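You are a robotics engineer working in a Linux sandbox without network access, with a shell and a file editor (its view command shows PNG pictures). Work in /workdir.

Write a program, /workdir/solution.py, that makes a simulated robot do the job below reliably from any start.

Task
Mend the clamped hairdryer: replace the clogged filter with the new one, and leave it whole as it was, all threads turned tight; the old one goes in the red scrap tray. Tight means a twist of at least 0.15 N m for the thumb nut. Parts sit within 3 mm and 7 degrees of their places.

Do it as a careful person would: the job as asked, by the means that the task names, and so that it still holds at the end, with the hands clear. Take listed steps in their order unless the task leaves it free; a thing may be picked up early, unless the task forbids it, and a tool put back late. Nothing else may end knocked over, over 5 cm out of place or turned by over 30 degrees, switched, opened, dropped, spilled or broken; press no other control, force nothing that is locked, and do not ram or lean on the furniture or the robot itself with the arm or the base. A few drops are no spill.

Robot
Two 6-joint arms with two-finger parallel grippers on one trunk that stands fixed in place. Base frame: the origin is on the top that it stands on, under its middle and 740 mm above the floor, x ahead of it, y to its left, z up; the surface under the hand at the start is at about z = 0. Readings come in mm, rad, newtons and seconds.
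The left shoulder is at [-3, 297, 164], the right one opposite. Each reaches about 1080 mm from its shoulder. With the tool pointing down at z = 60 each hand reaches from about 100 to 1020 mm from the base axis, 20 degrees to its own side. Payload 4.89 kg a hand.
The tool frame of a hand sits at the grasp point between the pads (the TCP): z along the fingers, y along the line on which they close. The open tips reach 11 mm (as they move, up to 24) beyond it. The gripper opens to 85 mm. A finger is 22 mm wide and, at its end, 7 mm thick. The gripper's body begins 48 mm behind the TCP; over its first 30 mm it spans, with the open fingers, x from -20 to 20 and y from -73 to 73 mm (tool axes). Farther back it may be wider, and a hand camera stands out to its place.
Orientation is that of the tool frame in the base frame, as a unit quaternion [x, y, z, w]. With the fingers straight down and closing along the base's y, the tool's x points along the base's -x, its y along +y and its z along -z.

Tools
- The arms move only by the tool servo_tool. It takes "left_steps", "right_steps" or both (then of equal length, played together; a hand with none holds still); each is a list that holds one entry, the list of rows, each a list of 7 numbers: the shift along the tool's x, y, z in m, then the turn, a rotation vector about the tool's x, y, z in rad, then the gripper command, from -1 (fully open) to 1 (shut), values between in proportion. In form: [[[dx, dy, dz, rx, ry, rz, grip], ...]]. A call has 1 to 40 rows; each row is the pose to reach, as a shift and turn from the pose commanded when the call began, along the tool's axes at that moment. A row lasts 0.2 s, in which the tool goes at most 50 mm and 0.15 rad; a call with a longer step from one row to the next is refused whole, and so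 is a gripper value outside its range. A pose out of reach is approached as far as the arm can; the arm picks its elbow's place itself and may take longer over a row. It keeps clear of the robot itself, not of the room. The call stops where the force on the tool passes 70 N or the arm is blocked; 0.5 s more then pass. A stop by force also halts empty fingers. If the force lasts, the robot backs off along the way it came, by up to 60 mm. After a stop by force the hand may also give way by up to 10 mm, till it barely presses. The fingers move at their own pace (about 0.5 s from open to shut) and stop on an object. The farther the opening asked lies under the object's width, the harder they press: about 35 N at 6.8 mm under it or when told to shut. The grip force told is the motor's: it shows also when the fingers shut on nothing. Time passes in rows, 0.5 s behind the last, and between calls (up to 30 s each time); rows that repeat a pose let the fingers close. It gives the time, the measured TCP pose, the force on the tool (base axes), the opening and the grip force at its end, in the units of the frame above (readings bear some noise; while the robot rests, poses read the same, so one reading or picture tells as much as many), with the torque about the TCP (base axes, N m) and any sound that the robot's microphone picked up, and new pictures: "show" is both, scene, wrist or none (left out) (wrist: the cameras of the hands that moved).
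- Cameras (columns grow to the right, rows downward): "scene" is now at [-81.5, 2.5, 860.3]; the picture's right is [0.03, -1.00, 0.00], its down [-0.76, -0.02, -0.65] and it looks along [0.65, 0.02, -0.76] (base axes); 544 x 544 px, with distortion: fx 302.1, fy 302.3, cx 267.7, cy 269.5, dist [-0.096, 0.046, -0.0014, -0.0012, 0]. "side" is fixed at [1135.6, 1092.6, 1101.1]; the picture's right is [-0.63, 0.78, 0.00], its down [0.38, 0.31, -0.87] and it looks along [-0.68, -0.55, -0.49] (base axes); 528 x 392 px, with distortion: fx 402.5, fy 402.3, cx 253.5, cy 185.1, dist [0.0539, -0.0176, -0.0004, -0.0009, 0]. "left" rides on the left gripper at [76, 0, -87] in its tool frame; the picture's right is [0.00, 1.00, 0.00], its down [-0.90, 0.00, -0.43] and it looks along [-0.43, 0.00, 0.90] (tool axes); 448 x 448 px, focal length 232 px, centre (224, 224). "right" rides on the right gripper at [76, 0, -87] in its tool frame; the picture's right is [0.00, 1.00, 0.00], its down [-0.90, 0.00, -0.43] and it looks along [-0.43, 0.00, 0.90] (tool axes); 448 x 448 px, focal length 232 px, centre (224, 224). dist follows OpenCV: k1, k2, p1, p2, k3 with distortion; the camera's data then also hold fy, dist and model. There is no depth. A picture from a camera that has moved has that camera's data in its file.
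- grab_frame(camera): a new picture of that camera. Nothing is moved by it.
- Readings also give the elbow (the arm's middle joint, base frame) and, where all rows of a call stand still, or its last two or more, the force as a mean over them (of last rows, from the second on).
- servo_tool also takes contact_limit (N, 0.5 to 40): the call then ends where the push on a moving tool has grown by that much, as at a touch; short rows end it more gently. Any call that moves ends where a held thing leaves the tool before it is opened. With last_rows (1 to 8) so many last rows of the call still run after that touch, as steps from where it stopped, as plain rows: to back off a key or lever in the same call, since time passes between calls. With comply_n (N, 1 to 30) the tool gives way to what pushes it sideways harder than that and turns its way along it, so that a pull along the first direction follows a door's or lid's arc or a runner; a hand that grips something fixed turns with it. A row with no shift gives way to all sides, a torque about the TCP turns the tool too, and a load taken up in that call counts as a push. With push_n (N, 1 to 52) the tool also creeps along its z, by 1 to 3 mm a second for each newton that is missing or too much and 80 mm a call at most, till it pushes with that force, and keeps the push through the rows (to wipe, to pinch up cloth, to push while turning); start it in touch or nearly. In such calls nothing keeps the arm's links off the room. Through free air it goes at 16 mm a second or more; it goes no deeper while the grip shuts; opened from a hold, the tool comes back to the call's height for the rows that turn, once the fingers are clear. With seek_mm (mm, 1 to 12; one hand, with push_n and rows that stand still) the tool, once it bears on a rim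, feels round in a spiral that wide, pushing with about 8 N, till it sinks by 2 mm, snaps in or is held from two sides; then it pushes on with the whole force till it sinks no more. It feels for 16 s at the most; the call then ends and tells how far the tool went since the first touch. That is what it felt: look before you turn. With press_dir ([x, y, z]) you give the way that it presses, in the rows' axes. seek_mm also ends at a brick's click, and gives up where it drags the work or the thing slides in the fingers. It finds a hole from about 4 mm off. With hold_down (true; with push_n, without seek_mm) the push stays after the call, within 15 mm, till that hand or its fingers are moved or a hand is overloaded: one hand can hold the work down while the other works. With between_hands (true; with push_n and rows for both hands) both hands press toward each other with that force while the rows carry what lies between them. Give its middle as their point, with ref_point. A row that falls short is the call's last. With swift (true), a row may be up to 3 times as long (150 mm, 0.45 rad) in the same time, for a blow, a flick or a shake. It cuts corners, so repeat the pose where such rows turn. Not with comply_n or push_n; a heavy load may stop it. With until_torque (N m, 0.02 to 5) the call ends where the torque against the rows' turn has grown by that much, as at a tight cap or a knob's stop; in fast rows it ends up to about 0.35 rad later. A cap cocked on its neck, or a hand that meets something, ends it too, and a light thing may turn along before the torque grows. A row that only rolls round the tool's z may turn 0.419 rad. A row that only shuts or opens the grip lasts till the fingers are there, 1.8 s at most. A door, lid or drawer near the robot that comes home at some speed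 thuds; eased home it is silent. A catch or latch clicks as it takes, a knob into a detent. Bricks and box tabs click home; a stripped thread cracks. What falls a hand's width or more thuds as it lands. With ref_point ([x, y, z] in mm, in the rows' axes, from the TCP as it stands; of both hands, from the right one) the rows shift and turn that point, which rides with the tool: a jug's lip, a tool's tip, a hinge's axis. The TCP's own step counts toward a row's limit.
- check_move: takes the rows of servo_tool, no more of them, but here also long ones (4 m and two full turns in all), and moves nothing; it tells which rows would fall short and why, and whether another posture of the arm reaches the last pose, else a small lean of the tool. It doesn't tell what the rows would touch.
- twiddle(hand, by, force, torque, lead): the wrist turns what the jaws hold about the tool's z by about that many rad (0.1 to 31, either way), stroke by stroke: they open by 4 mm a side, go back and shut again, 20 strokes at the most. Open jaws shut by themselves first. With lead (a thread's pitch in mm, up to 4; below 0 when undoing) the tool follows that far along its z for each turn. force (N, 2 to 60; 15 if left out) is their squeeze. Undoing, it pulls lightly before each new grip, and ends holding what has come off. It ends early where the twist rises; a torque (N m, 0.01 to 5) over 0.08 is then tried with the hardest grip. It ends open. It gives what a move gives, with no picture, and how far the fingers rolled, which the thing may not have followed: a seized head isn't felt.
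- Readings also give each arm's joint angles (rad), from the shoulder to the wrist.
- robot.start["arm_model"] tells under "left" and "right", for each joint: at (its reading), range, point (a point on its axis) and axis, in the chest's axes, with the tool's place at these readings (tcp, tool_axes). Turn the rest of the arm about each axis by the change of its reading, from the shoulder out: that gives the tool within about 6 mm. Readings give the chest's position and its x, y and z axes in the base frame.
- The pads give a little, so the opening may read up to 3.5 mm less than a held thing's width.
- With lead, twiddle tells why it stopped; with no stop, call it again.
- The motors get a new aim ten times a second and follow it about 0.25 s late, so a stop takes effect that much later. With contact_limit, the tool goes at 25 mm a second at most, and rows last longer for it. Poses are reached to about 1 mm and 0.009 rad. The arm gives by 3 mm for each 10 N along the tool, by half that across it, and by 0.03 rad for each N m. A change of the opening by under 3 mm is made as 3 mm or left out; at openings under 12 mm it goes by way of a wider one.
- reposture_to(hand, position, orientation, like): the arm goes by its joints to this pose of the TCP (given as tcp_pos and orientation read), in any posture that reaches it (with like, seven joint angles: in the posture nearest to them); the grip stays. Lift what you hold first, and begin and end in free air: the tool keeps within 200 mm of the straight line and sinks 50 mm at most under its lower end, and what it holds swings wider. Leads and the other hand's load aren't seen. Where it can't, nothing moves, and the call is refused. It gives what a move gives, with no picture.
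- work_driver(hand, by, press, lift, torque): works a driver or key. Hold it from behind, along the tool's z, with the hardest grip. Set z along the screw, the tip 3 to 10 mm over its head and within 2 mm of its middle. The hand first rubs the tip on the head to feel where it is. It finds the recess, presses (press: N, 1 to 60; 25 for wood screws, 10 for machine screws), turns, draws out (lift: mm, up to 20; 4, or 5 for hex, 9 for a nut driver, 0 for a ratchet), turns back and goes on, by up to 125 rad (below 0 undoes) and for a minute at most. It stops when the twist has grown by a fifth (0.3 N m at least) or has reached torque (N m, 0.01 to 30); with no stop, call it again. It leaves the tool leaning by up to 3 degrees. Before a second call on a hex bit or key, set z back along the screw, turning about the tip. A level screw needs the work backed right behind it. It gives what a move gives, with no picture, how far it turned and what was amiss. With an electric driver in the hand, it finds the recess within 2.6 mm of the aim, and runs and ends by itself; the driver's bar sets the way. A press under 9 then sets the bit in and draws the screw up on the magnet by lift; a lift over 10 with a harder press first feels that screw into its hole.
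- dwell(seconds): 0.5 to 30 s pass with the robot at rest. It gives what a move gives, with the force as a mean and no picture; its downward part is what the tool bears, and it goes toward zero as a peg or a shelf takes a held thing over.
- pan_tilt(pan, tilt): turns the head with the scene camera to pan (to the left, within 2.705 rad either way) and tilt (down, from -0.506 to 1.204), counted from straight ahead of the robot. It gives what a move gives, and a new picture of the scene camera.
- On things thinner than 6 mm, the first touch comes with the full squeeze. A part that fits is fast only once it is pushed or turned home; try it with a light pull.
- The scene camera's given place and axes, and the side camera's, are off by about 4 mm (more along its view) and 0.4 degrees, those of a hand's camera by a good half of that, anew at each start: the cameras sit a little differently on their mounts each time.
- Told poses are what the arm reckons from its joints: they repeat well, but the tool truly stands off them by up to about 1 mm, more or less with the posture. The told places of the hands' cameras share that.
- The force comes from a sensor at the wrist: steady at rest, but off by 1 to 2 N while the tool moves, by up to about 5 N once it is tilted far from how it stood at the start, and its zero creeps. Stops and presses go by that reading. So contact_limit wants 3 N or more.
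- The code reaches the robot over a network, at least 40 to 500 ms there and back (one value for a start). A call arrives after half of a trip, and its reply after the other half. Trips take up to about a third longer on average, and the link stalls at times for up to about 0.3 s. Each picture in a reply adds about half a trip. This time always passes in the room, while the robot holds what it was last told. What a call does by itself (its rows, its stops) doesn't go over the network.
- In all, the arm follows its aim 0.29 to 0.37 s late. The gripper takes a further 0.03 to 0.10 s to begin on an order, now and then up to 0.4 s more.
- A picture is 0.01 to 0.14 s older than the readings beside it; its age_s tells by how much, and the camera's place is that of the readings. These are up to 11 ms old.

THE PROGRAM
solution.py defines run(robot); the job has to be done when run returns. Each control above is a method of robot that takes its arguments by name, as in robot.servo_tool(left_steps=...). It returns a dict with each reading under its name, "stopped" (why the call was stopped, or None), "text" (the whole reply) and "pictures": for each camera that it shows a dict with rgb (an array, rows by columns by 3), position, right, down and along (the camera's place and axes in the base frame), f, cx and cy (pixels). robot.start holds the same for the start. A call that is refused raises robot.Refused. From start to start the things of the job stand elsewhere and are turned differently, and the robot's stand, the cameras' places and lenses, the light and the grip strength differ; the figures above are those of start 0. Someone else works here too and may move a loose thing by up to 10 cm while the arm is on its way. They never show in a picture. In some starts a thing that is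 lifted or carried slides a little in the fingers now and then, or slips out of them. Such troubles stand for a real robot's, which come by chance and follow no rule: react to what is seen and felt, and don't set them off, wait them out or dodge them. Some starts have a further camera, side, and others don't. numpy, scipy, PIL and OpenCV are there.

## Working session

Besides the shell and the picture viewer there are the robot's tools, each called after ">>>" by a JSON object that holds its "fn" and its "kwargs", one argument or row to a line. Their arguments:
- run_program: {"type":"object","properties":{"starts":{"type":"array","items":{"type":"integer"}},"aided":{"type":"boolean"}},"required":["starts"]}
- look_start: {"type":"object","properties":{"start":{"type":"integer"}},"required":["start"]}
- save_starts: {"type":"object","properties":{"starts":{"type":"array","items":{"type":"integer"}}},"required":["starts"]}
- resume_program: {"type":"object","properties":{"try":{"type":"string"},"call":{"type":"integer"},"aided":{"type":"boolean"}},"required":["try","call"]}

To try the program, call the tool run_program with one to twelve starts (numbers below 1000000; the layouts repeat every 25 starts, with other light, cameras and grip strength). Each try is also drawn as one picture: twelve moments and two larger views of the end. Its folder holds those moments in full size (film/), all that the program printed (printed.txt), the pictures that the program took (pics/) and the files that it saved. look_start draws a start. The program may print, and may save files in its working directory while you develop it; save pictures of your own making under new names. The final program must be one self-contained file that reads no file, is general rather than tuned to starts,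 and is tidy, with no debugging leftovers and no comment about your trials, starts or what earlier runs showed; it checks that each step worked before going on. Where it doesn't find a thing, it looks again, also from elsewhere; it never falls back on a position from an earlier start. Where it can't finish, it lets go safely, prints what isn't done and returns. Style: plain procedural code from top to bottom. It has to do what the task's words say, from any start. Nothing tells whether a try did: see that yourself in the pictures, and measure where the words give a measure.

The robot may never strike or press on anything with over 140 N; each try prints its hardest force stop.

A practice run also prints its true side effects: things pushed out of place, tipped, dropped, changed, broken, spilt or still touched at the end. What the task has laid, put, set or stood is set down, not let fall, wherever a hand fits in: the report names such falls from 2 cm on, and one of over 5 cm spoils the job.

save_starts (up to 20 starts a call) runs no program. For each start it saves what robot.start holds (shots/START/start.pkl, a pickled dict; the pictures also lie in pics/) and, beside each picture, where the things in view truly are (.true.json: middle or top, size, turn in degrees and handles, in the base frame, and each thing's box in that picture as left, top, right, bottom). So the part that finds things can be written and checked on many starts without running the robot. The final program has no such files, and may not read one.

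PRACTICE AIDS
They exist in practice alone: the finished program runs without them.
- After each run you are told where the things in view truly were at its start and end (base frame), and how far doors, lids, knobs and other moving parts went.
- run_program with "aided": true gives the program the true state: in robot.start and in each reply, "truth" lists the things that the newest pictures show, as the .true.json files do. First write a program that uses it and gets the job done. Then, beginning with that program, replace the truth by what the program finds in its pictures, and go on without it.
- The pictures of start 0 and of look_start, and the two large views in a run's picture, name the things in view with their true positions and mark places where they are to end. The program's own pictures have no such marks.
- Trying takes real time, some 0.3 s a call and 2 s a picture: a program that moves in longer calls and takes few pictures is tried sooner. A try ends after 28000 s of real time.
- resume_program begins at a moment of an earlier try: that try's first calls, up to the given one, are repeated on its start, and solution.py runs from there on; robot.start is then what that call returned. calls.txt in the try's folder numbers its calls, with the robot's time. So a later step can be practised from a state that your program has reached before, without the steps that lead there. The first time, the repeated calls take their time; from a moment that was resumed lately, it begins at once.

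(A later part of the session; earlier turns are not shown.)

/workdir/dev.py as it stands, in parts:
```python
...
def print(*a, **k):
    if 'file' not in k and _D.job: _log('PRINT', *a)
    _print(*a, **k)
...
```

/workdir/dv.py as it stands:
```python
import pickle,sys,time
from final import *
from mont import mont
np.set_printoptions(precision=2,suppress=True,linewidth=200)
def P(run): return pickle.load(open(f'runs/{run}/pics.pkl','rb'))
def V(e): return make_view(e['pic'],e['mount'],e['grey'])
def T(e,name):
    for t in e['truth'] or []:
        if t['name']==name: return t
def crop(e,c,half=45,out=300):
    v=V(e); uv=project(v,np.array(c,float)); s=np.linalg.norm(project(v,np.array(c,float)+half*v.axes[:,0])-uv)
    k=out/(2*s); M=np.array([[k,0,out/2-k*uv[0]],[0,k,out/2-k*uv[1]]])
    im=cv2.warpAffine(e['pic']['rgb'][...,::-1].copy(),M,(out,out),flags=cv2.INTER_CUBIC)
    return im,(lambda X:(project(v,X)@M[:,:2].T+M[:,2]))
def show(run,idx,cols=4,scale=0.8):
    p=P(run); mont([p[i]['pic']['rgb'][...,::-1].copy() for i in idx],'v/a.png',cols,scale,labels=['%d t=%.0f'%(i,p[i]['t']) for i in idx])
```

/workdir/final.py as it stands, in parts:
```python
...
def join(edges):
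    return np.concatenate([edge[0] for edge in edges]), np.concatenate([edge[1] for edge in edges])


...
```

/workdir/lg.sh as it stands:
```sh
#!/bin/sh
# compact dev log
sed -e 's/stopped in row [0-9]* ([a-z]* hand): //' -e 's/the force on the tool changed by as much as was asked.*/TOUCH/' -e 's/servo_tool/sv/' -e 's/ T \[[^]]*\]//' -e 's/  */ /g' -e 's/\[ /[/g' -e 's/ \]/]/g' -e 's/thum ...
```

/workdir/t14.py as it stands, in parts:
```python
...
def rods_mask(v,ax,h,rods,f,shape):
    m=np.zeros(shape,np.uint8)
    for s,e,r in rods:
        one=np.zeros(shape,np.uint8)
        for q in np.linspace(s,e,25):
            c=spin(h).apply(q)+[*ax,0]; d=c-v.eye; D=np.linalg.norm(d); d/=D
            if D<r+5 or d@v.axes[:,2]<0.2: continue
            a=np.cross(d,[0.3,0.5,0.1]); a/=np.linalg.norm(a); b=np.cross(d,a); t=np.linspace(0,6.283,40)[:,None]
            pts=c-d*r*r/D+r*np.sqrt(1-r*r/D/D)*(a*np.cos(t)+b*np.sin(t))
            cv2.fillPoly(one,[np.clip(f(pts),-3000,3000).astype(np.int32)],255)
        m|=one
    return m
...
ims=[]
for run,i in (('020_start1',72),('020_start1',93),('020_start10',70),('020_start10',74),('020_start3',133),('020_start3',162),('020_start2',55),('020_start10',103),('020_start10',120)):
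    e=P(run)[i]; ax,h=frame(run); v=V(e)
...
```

View /workdir/v/a.png

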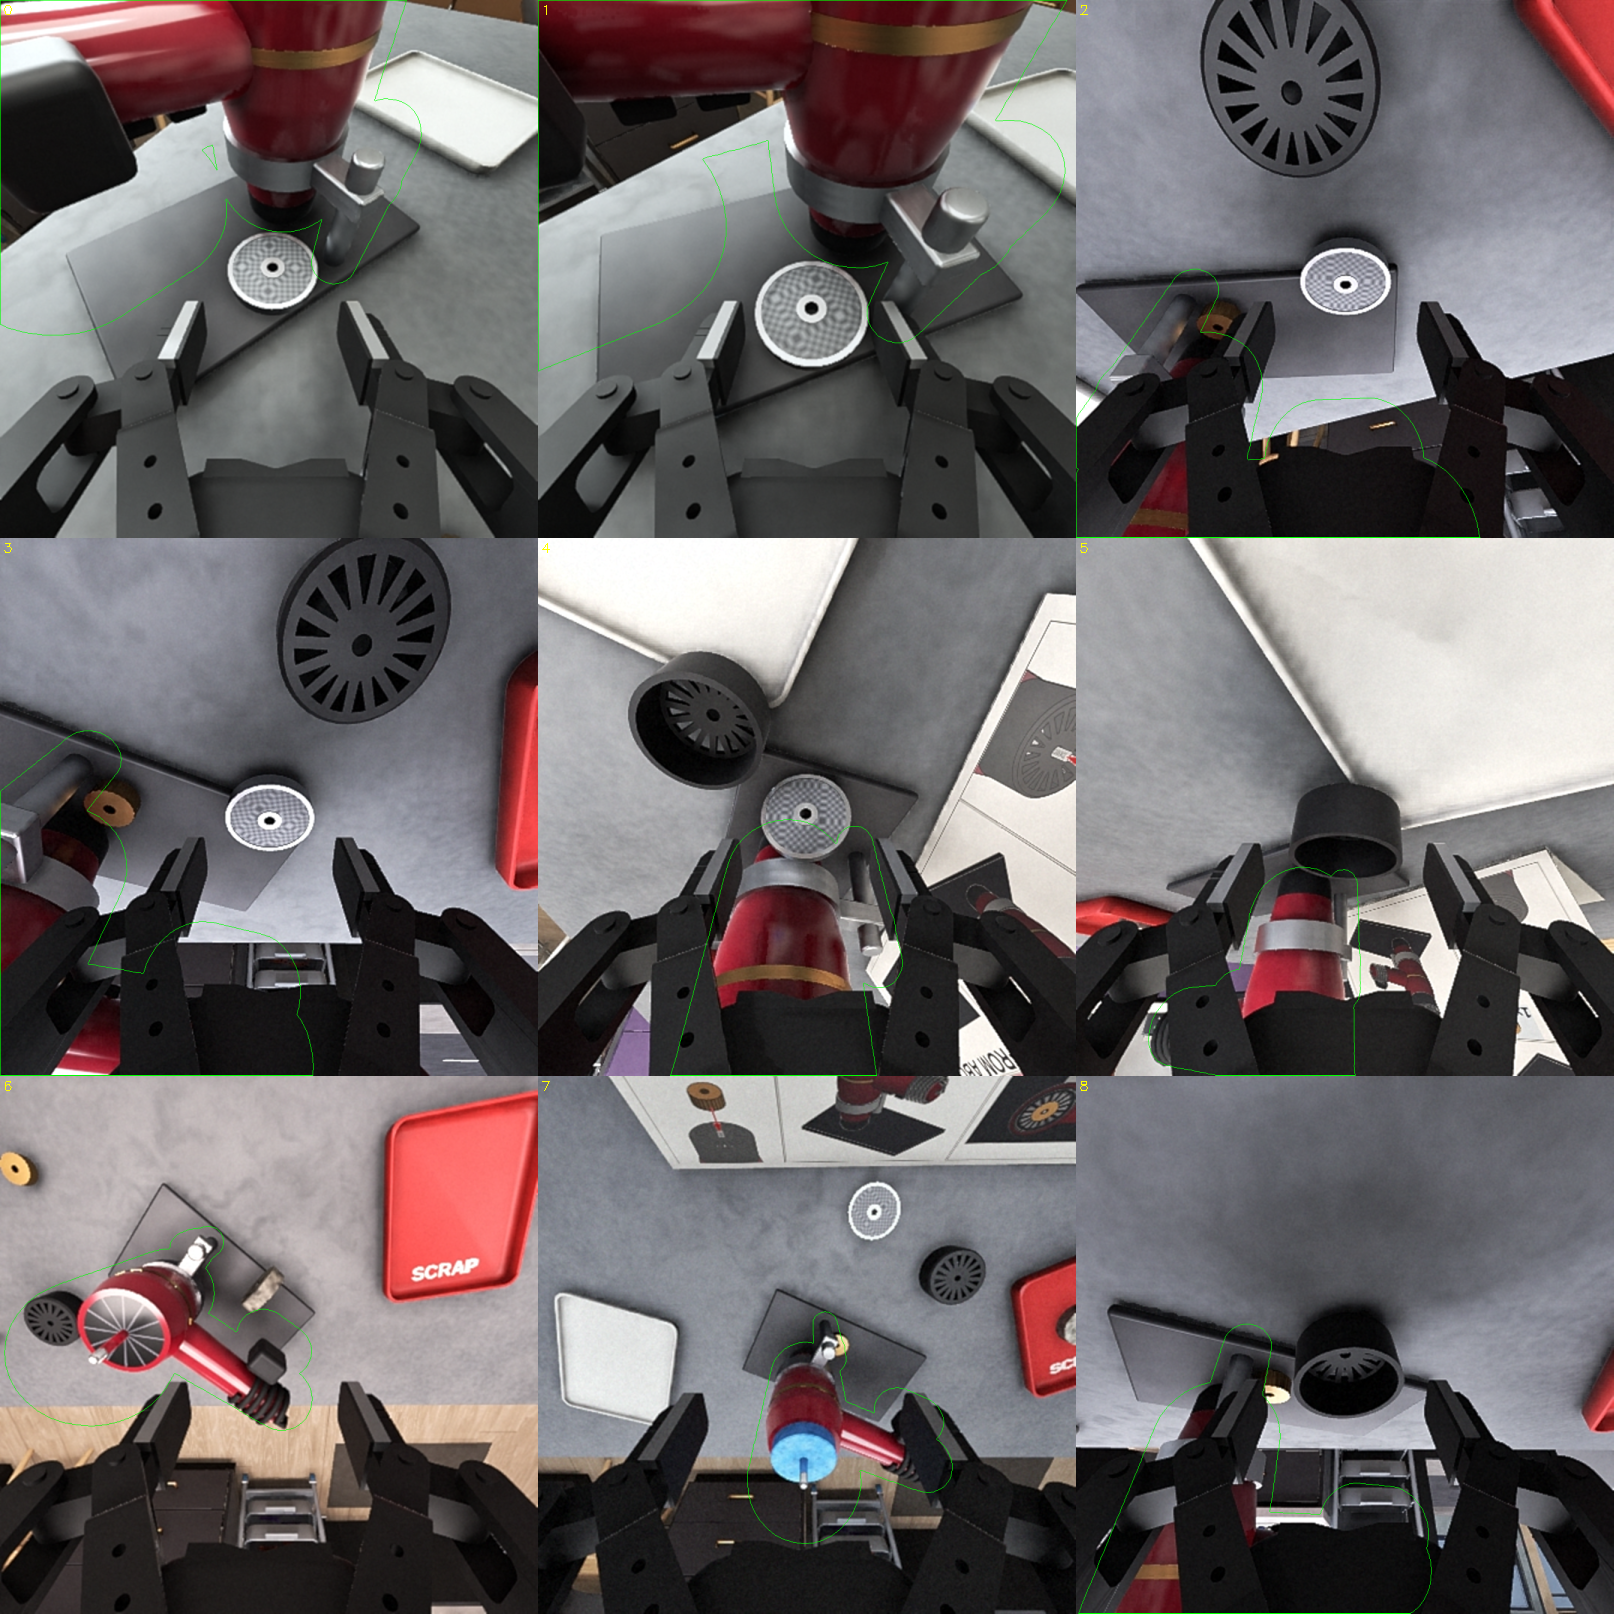

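```bash
cd /workdir && python - <<'E'
s=open('t14.py').read()
s=s.replace("for s,e,r in rods:","for s,e in rods:").replace("for q in np.linspace(s,e,25):","for *q,r in np.linspace(s,e,25):")
s=s.replace("('020_start3',162),('020_start2',55),('020_start10',103),('020_start10',120)","('020_start3',162),('020_start2',55),('020_start2',53),('020_start10',141)")
open('t14.py','w').write(s)
E
python t14.py "(((0,0,15,19),(0,0,120,38)),((0,0,120,38),(0,0,140,34)),((0,0,115,17),(120,0,115,22)),((92,28,108,19),(102,28,108,19)),((0,55,0,8),(0,55,80,8)),((0,25,66,13),(0,56,66,13)))"
```

```text
(no output)
```

View /workdir/v/a.png

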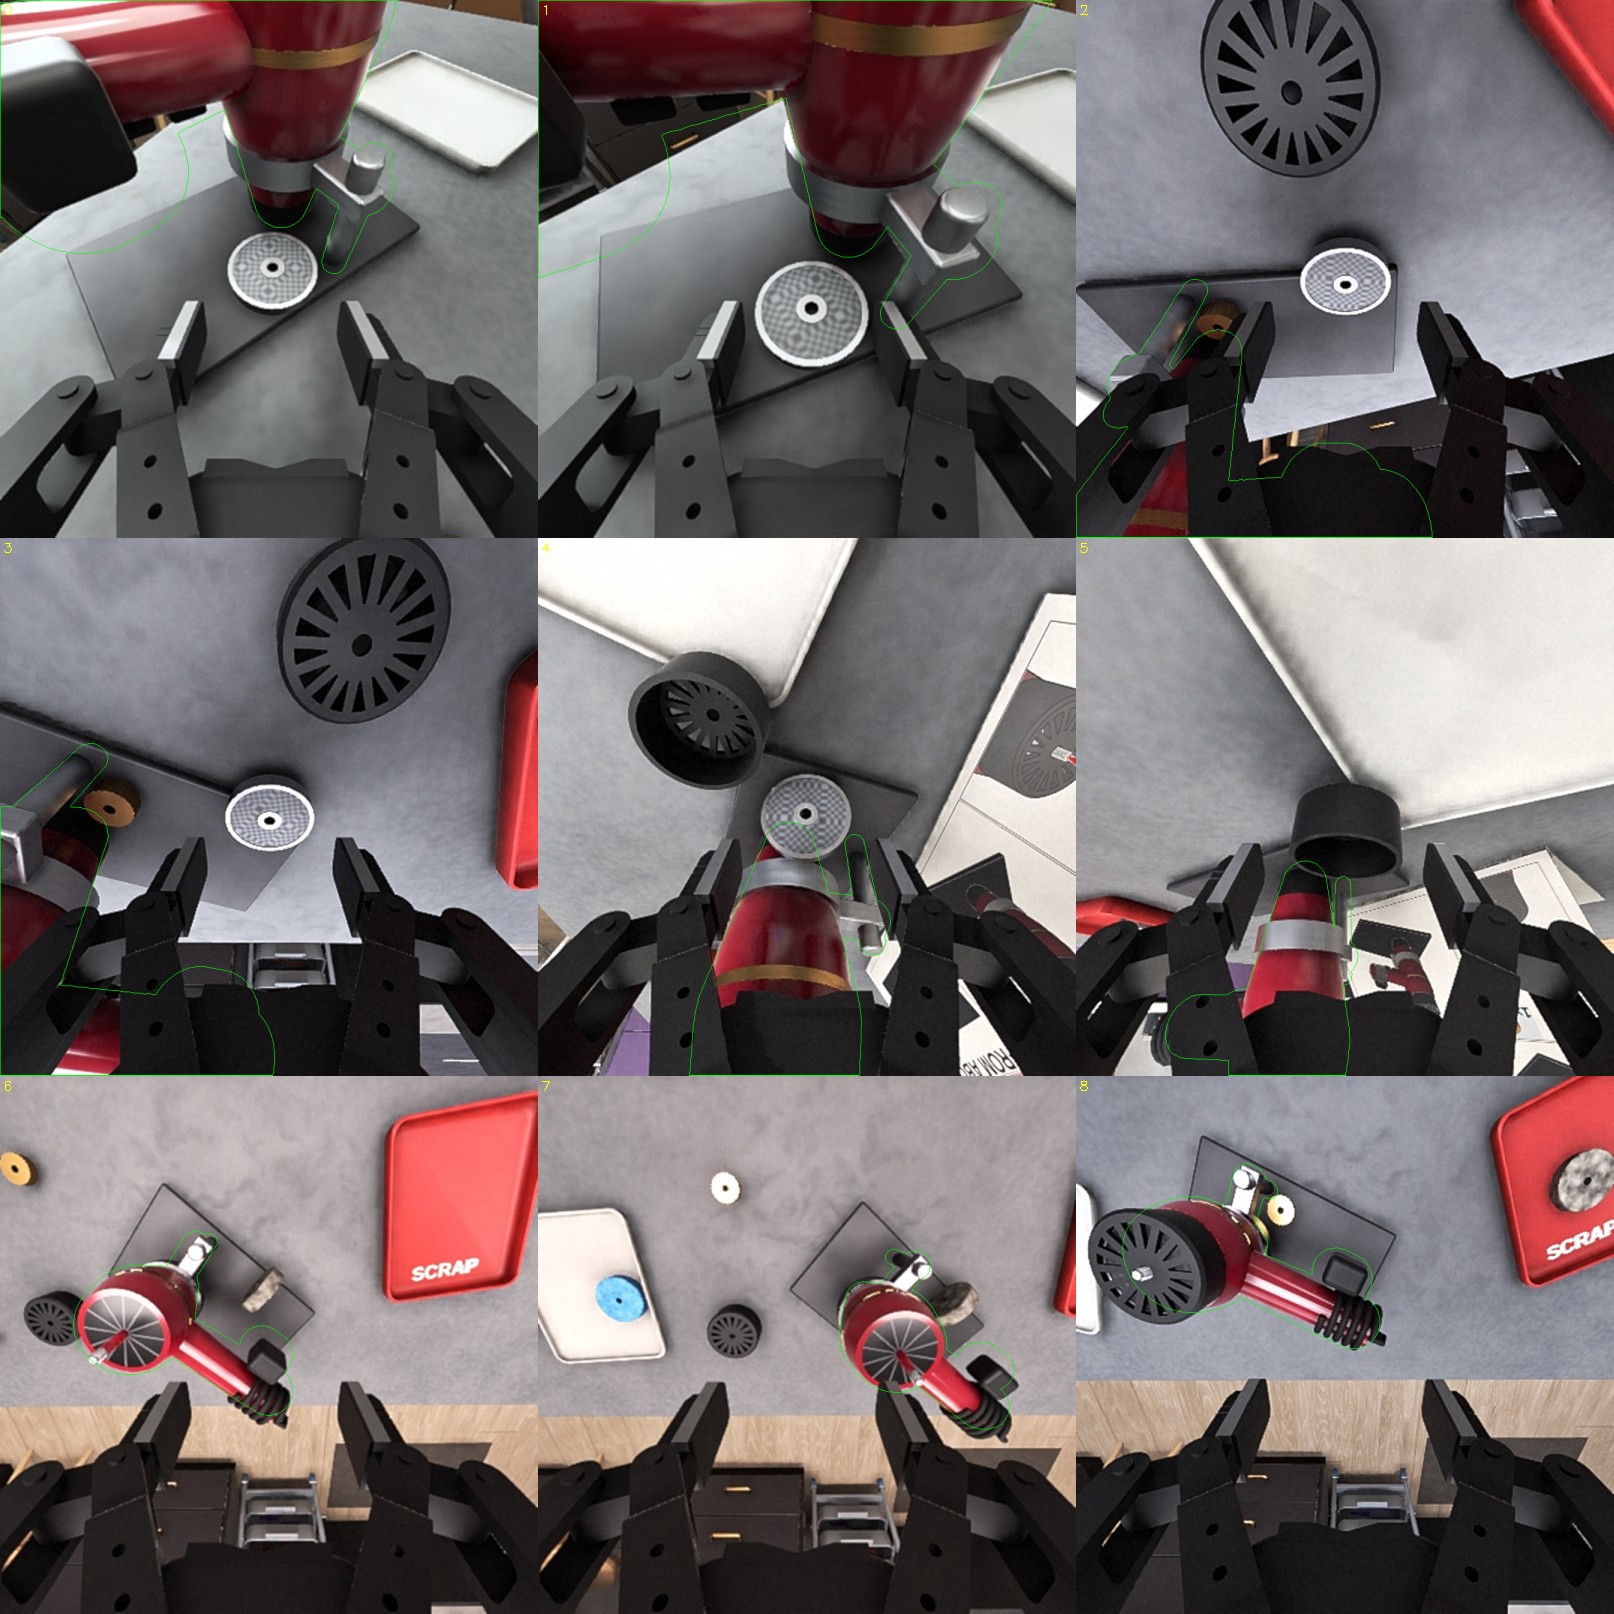

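```bash
cd /workdir && python - <<'E'
import re,glob,numpy as np,collections
T=collections.defaultdict(list)
for f in sorted(glob.glob('runs/0[12]*/dev.txt')):
    if f<'runs/018': continue
    for l in open(f):
        if ' find ' in l and 'ERR' in l:
            n=re.search(r'find (.*?) pic',l).group(1); t=float(re.search(r'tilt ([\d.]+)',l).group(1)); sc=float(re.search(r'sc ([\d.]+)',l).group(1))
            e=np.array(re.search(r'ERR \[([^\]]*)\]',l).group(1).split(),float); tt=float(re.search(r'ttilt (\S+)',l).group(1))
            ok=np.linalg.norm(e)<8; askew=15<t<165
            T[n,askew,ok].append(sc)
            if not ok or (min(abs(t-tt),abs(180-t-tt))>12): print(f[5:-8],' '.join(l.split())[:120])
for k in sorted(T): print(k,len(T[k]),np.sort(T[k])[:9])
E
./lg.sh 020_start9 150 | grep -v 'reject\|tray \|stud \|recheck 6\|recheck 3\|set down' | sed -n '/STAGE drop cover/,$p' | uniq -s 7 | head -24;  ./lg.sh 020_start7 150 | grep -v 'reject\|tray \|stud \|recheck 6\|recheck 3\|set down' | sed -n '/STAGE drop old/,$p' | uniq -s 7 | head -44
```

```text
018_start1 444.5 find clogged filter pic 46 [506.1 339.7 19.4] tilt 7.3 sc 0.58 ERR [-3.9 2.7 -2.6] ttilt 141
019_start1 438.8 find clogged filter pic 46 [505.1 341.5 19.9] tilt 10.5 sc 0.60 ERR [-4.9 2.5 -2.1] ttilt 141
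020_start2 406.3 find clogged filter pic 47 [550.4 13.8 173. ] tilt 9.8 sc 0.45 ERR [ -0.6 -89.2 137. ] ttilt 90
020_start3 419.6 find lint screen pic 45 [302. -59.9 30. ] tilt 83.9 sc 0.47 ERR [-115. -56.9 -5. ] ttilt 63
020_start3 666.1 find lint screen pic 80 [417.9 -3.7 32.9] tilt 40.8 sc 0.50 ERR [ 0.9 -0.7 -2.1] ttilt 63
020_start3 685.7 find lint screen pic 84 [382.4 60.3 17.3] tilt 86.9 sc 0.46 ERR [-34.6 63.3 -17.7] ttilt 63
020_start3 745.2 find lint screen pic 96 [381.4 67.8 30.1] tilt 76.2 sc 0.43 ERR [-35.6 70.8 -4.9] ttilt 63
020_start3 770.3 find lint screen pic 103 [367.2 0.6 23.8] tilt 82.9 sc 0.44 ERR [-49.8 3.6 -11.2] ttilt 63
020_start3 835.3 find lint screen pic 115 [366.8 1. 22.7] tilt 77.7 sc 0.43 ERR [-50.2 4. -12.3] ttilt 63
020_start7 482.1 find clogged filter pic 52 [522.6 -49.3 182.8] tilt 23.1 sc 0.48 ERR [ 58.6 -83.3 164.8] ttilt 180
020_start7 500.6 find clogged filter pic 56 [524.7 -45.5 154.8] tilt 8.0 sc 0.49 ERR [ 60.7 -79.5 136.8] ttilt 180
020_start7 534.0 find clogged filter pic 62 [521.1 -50.1 172.2] tilt 29.0 sc 0.49 ERR [ 55.1 -84.1 154.2] ttilt 180
020_start7 560.0 find clogged filter pic 67 [522.6 -48. 169.2] tilt 17.2 sc 0.44 ERR [ 56.6 -82. 151.2] ttilt 180
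020_start7 577.8 find clogged filter pic 72 [521.5 -48. 173.8] tilt 9.7 sc 0.43 ERR [ 55.5 -82. 155.8] ttilt 180
020_start9 708.0 find intake cover pic 83 [603.5 -96.9 35. ] tilt 100.1 sc 0.43 ERR [-159.5 -403.9 20. ] ttilt 0
020_start9 796.4 find intake cover pic 96 [ 406.8 -117.7 20.7] tilt 154.6 sc 0.45 ERR [-356.2 -424.7 5.7] ttilt 0
020_start9 893.7 find intake cover pic 106 [ 405.2 -117.6 18.5] tilt 154.5 sc 0.45 ERR [-357.8 -424.6 3.5] ttilt 0
('clogged filter', False, np.False_) 3 [0.43 0.45 0.49]
('clogged filter', False, np.True_) 55 [0.5  0.54 0.57 0.58 0.6  0.6  0.61 0.63 0.63]
('clogged filter', True, np.False_) 3 [0.44 0.48 0.49]
('clogged filter', True, np.True_) 7 [0.59 0.59 0.6  0.6  0.62 0.63 0.68]
('intake cover', False, np.True_) 98 [0.5  0.51 0.51 0.52 0.52 0.53 0.53 0.53 0.53]
('intake cover', True, np.False_) 3 [0.43 0.45 0.45]
('intake cover', True, np.True_) 25 [0.68 0.69 0.69 0.7  0.7  0.71 0.71 0.72 0.73]
('lint screen', False, np.True_) 87 [0.72 0.73 0.73 0.74 0.74 0.74 0.75 0.75 0.75]
('lint screen', True, np.False_) 5 [0.43 0.43 0.44 0.46 0.47]
('lint screen', True, np.True_) 6 [0.5  0.63 0.64 0.65 0.66 0.71]
('new filter', False, np.True_) 53 [0.71 0.71 0.71 0.73 0.74 0.74 0.74 0.74 0.75]
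('new filter', True, np.True_) 6 [0.61 0.61 0.69 0.85 0.88 0.92]
('thumb nut', False, np.True_) 213 [0.72 0.73 0.74 0.74 0.78 0.79 0.79 0.79 0.79]
('thumb nut', True, np.True_) 6 [0.55 0.56 0.56 0.57 0.58 0.58]
 679.0 STAGE drop cover on at [28.5 -11. 230.8]
 679.0 PRINT The cover: it slipped out of the fingers.
 708.0 find cover pic 83 [603.5 -96.9 35.] tilt 100.1 sc 0.43 ERR [-159.5 -403.9 20.] ttilt 0
 708.0 grasps right 0 []
 712.1 grasps left 0 []
 712.1 PRINT The cover: the hand has no room to take it where it lies.
 796.4 find cover pic 96 [406.8 -117.7 20.7] tilt 154.6 sc 0.45 ERR [-356.2 -424.7 5.7] ttilt 0
 796.4 grasps right 0 []
 808.7 grasps left 0 []
 808.7 PRINT The cover: the hand has no room to take it where it lies.
 893.7 find cover pic 106 [405.2 -117.6 18.5] tilt 154.5 sc 0.45 ERR [-357.8 -424.6 3.5] ttilt 0
 893.7 grasps right 0 []
 907.9 grasps left 0 []
 907.9 PRINT The cover: the hand has no room to take it where it lies.
1203.4 find cover pic 164 [762.7 307.9 15.1] tilt 0.6 sc 0.64 ERR [-0.3 0.9 0.1] ttilt 0
1203.4 grasps left 631 yaw 0.00 lean 0.00 open 73 z 30.0 cost -1.4
1216.2 recheck 2.4 cover pic 166 [0.2 -0.3 0.] [762.8 307.6 15.] tilt 0.0 sc 0.73 ERR [-0.2 0.6 0.] ttilt 0
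1216.2 grasps left 631 yaw 0.00 lean 0.00 open 73 z 30.0 cost -1.4
1233.5 held cover pic 168 slide [0. 0. 0.] w 58.8 23.4 [641.9 -69.8 215.1] tilt 0.3 sc 0.77 ERR [0.9 0.2 0.1] ttilt 0
1242.4 sv left [641.3 -68.3 182.3] F [-0.2, 0.0, 0.7] w 58.8 23.2 TOUCH
1250.6 find cover pic 170 [642.5 -68.4 166.5] tilt 1.0 sc 0.61 ERR [1.5 0.6 -0.5] ttilt 0
1256.8 find nut pic 172 [654.3 417.7 7.4] tilt 1.3 sc 0.93 ERR [-0.7 0.7 0.4] ttilt 0
1256.8 grasps left 710 yaw 0.00 lean 0.00 open 41 z 26.0 cost -1.4
1270.8 recheck 2.4 nut pic 174 [0.7 -0.3 0.] [655. 417.4 7.] tilt 0.0 sc 0.90 ERR [-0. 0.4 0.] ttilt 0
 473.9 STAGE drop old off at [42.1 12.8 225.]
 473.9 held old pic 50 slide [-0. -0. -5.5] w 43.3 0.1 [511.5 -3.9 202.1] tilt 0.5 sc 0.15 ERR [47.5 -37.9 184.1] ttilt 180
 473.9 PRINT The old: it slipped out of the fingers.
 482.1 find old pic 52 [522.6 -49.3 182.8] tilt 23.1 sc 0.48 ERR [58.6 -83.3 164.8] ttilt 180
 486.5 grasps left 70 yaw 1.13 lean 0.00 open 66 z 196.8 cost -0.9
 491.7 PRINT The old: it is no longer where it was seen.
 500.6 find old pic 56 [524.7 -45.5 154.8] tilt 8.0 sc 0.49 ERR [60.7 -79.5 136.8] ttilt 180
 505.0 grasps left 1 yaw 0.00 lean 0.00 open 66 z 171.3 cost 0.0
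 510.0 recheck 2.4 old pic 58 [-0.5 -0.5 0.] [523.3 -46.6 145.9] tilt 0.0 sc 0.53 ERR [59.3 -80.6 127.9] ttilt 180
 510.0 grasps left 1 yaw 0.00 lean 0.00 open 66 z 162.4 cost 0.0
 525.8 sv left [524. -46.2 193.9] F [0.7, 0.7, -0.8] w 42.8 0.0 the held thing left the tool; the commanded pose is now the 
 525.8 held old pic 60 slide [0. -1.5 7.] w 42.8 0.0 [524.1 -47.7 182.8] tilt 0.1 sc 0.29 ERR [58.1 -81.7 164.8] ttilt 180
 525.8 PRINT The old: it slipped out of the fingers.
 534.0 find old pic 62 [521.1 -50.1 172.2] tilt 29.0 sc 0.49 ERR [55.1 -84.1 154.2] ttilt 180
 538.1 grasps left 70 yaw -2.48 lean 0.00 open 66 z 186.2 cost -0.4
 545.1 PRINT The old: it is no longer where it was seen.
 560.0 find old pic 67 [522.6 -48. 169.2] tilt 17.2 sc 0.44 ERR [56.6 -82. 151.2] ttilt 180
 564.1 grasps left 65 yaw 0.11 lean 0.00 open 66 z 183.2 cost -1.4
 568.7 PRINT The old: it is no longer where it was seen.
 577.8 find old pic 72 [521.5 -48. 173.8] tilt 9.7 sc 0.43 ERR [55.5 -82. 155.8] ttilt 180
 581.9 grasps left 25 yaw -0.16 lean 0.00 open 66 z 187.8 cost -1.3
 586.5 PRINT The old: it is no longer where it was seen.
 609.9 find old pic 80 [465.5 34.5 18.4] tilt 3.4 sc 0.84 ERR [-0.5 0.5 0.4] ttilt 180
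 614.8 grasps left 18 yaw 0.00 lean -0.25 open 66 z 36.4 cost 2.8
 623.3 recheck 2.4 old pic 82 [0.4 -0.1 0.] [465.8 34.2 17.5] tilt 0.0 sc 0.78 ERR [-0.2 0.2 -0.5] ttilt 180
 623.3 grasps left 18 yaw 0.00 lean -0.25 open 66 z 36.4 cost 4.0
 628.4 sv left [460.1 34.2 39.4] F [0.5, 0.0, -0.2] w 65.5 0.0 TOUCH
 628.4 PRINT The old: the fingers met something on the way.
 635.4 find old pic 84 [465.1 34.6 18.9] tilt 1.9 sc 0.87 ERR [-0.9 0.6 0.9] ttilt 180
 637.0 grasps left 18 yaw 0.00 lean -0.25 open 66 z 36.4 cost 1.3
 646.3 recheck 2.4 old pic 86 [0.1 -0.1 0.] [465.6 34.4 17.5] tilt 0.0 sc 0.75 ERR [-0.4 0.4 -0.5] ttilt 180
 646.3 grasps left 18 yaw 0.00 lean -0.25 open 66 z 36.4 cost 3.3
 676.0 sv left [443.3 395.5 26.6] F [0.8, 0.5, 1.0] w 43.3 3.2 TOUCH
 685.2 find old pic 89 [450.3 394. 9.8] tilt 3.0 sc 0.79 ERR [-0.7 0. 1.8] ttilt 180
 687.1 grasps left 641 yaw 0.00 lean 0.00 open 66 z 24.0 cost -1.4
 694.9 PRINT The old: it is no longer where it was seen.
 700.5 find old pic 93 [460.1 466.3 9.3] tilt 2.9 sc 0.81
 702.6 grasps left 664 yaw 0.00 lean 0.00 open 66 z 24.0 cost -1.4
 710.0 recheck 2.4 old pic 95 [0.1 -0.3 0.] [460.4 465.5 7.5] tilt 0.0 sc 0.74
 710.0 grasps left 664 yaw 0.00 lean 0.00 open 66 z 24.0 cost -1.4
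 734.4 sv left [450.1 210. 27.9] F [0.0, 0.2, -0.3] w 43.3 2.3 TOUCH
 742.1 find old pic 98 [449.3 210.8 11.6] tilt 2.4 sc 0.85 ERR [0.3 0.8 -0.4] ttilt 180
 748.8 find new pic 101 [489.2 -305. 9.7] tilt 1.0 sc 0.85 ERR [0.2 0. -2.3] ttilt 0
 748.8 grasps right 725 yaw 0.00 lean 0.00 open 66 z 29.0 cost -1.4
```

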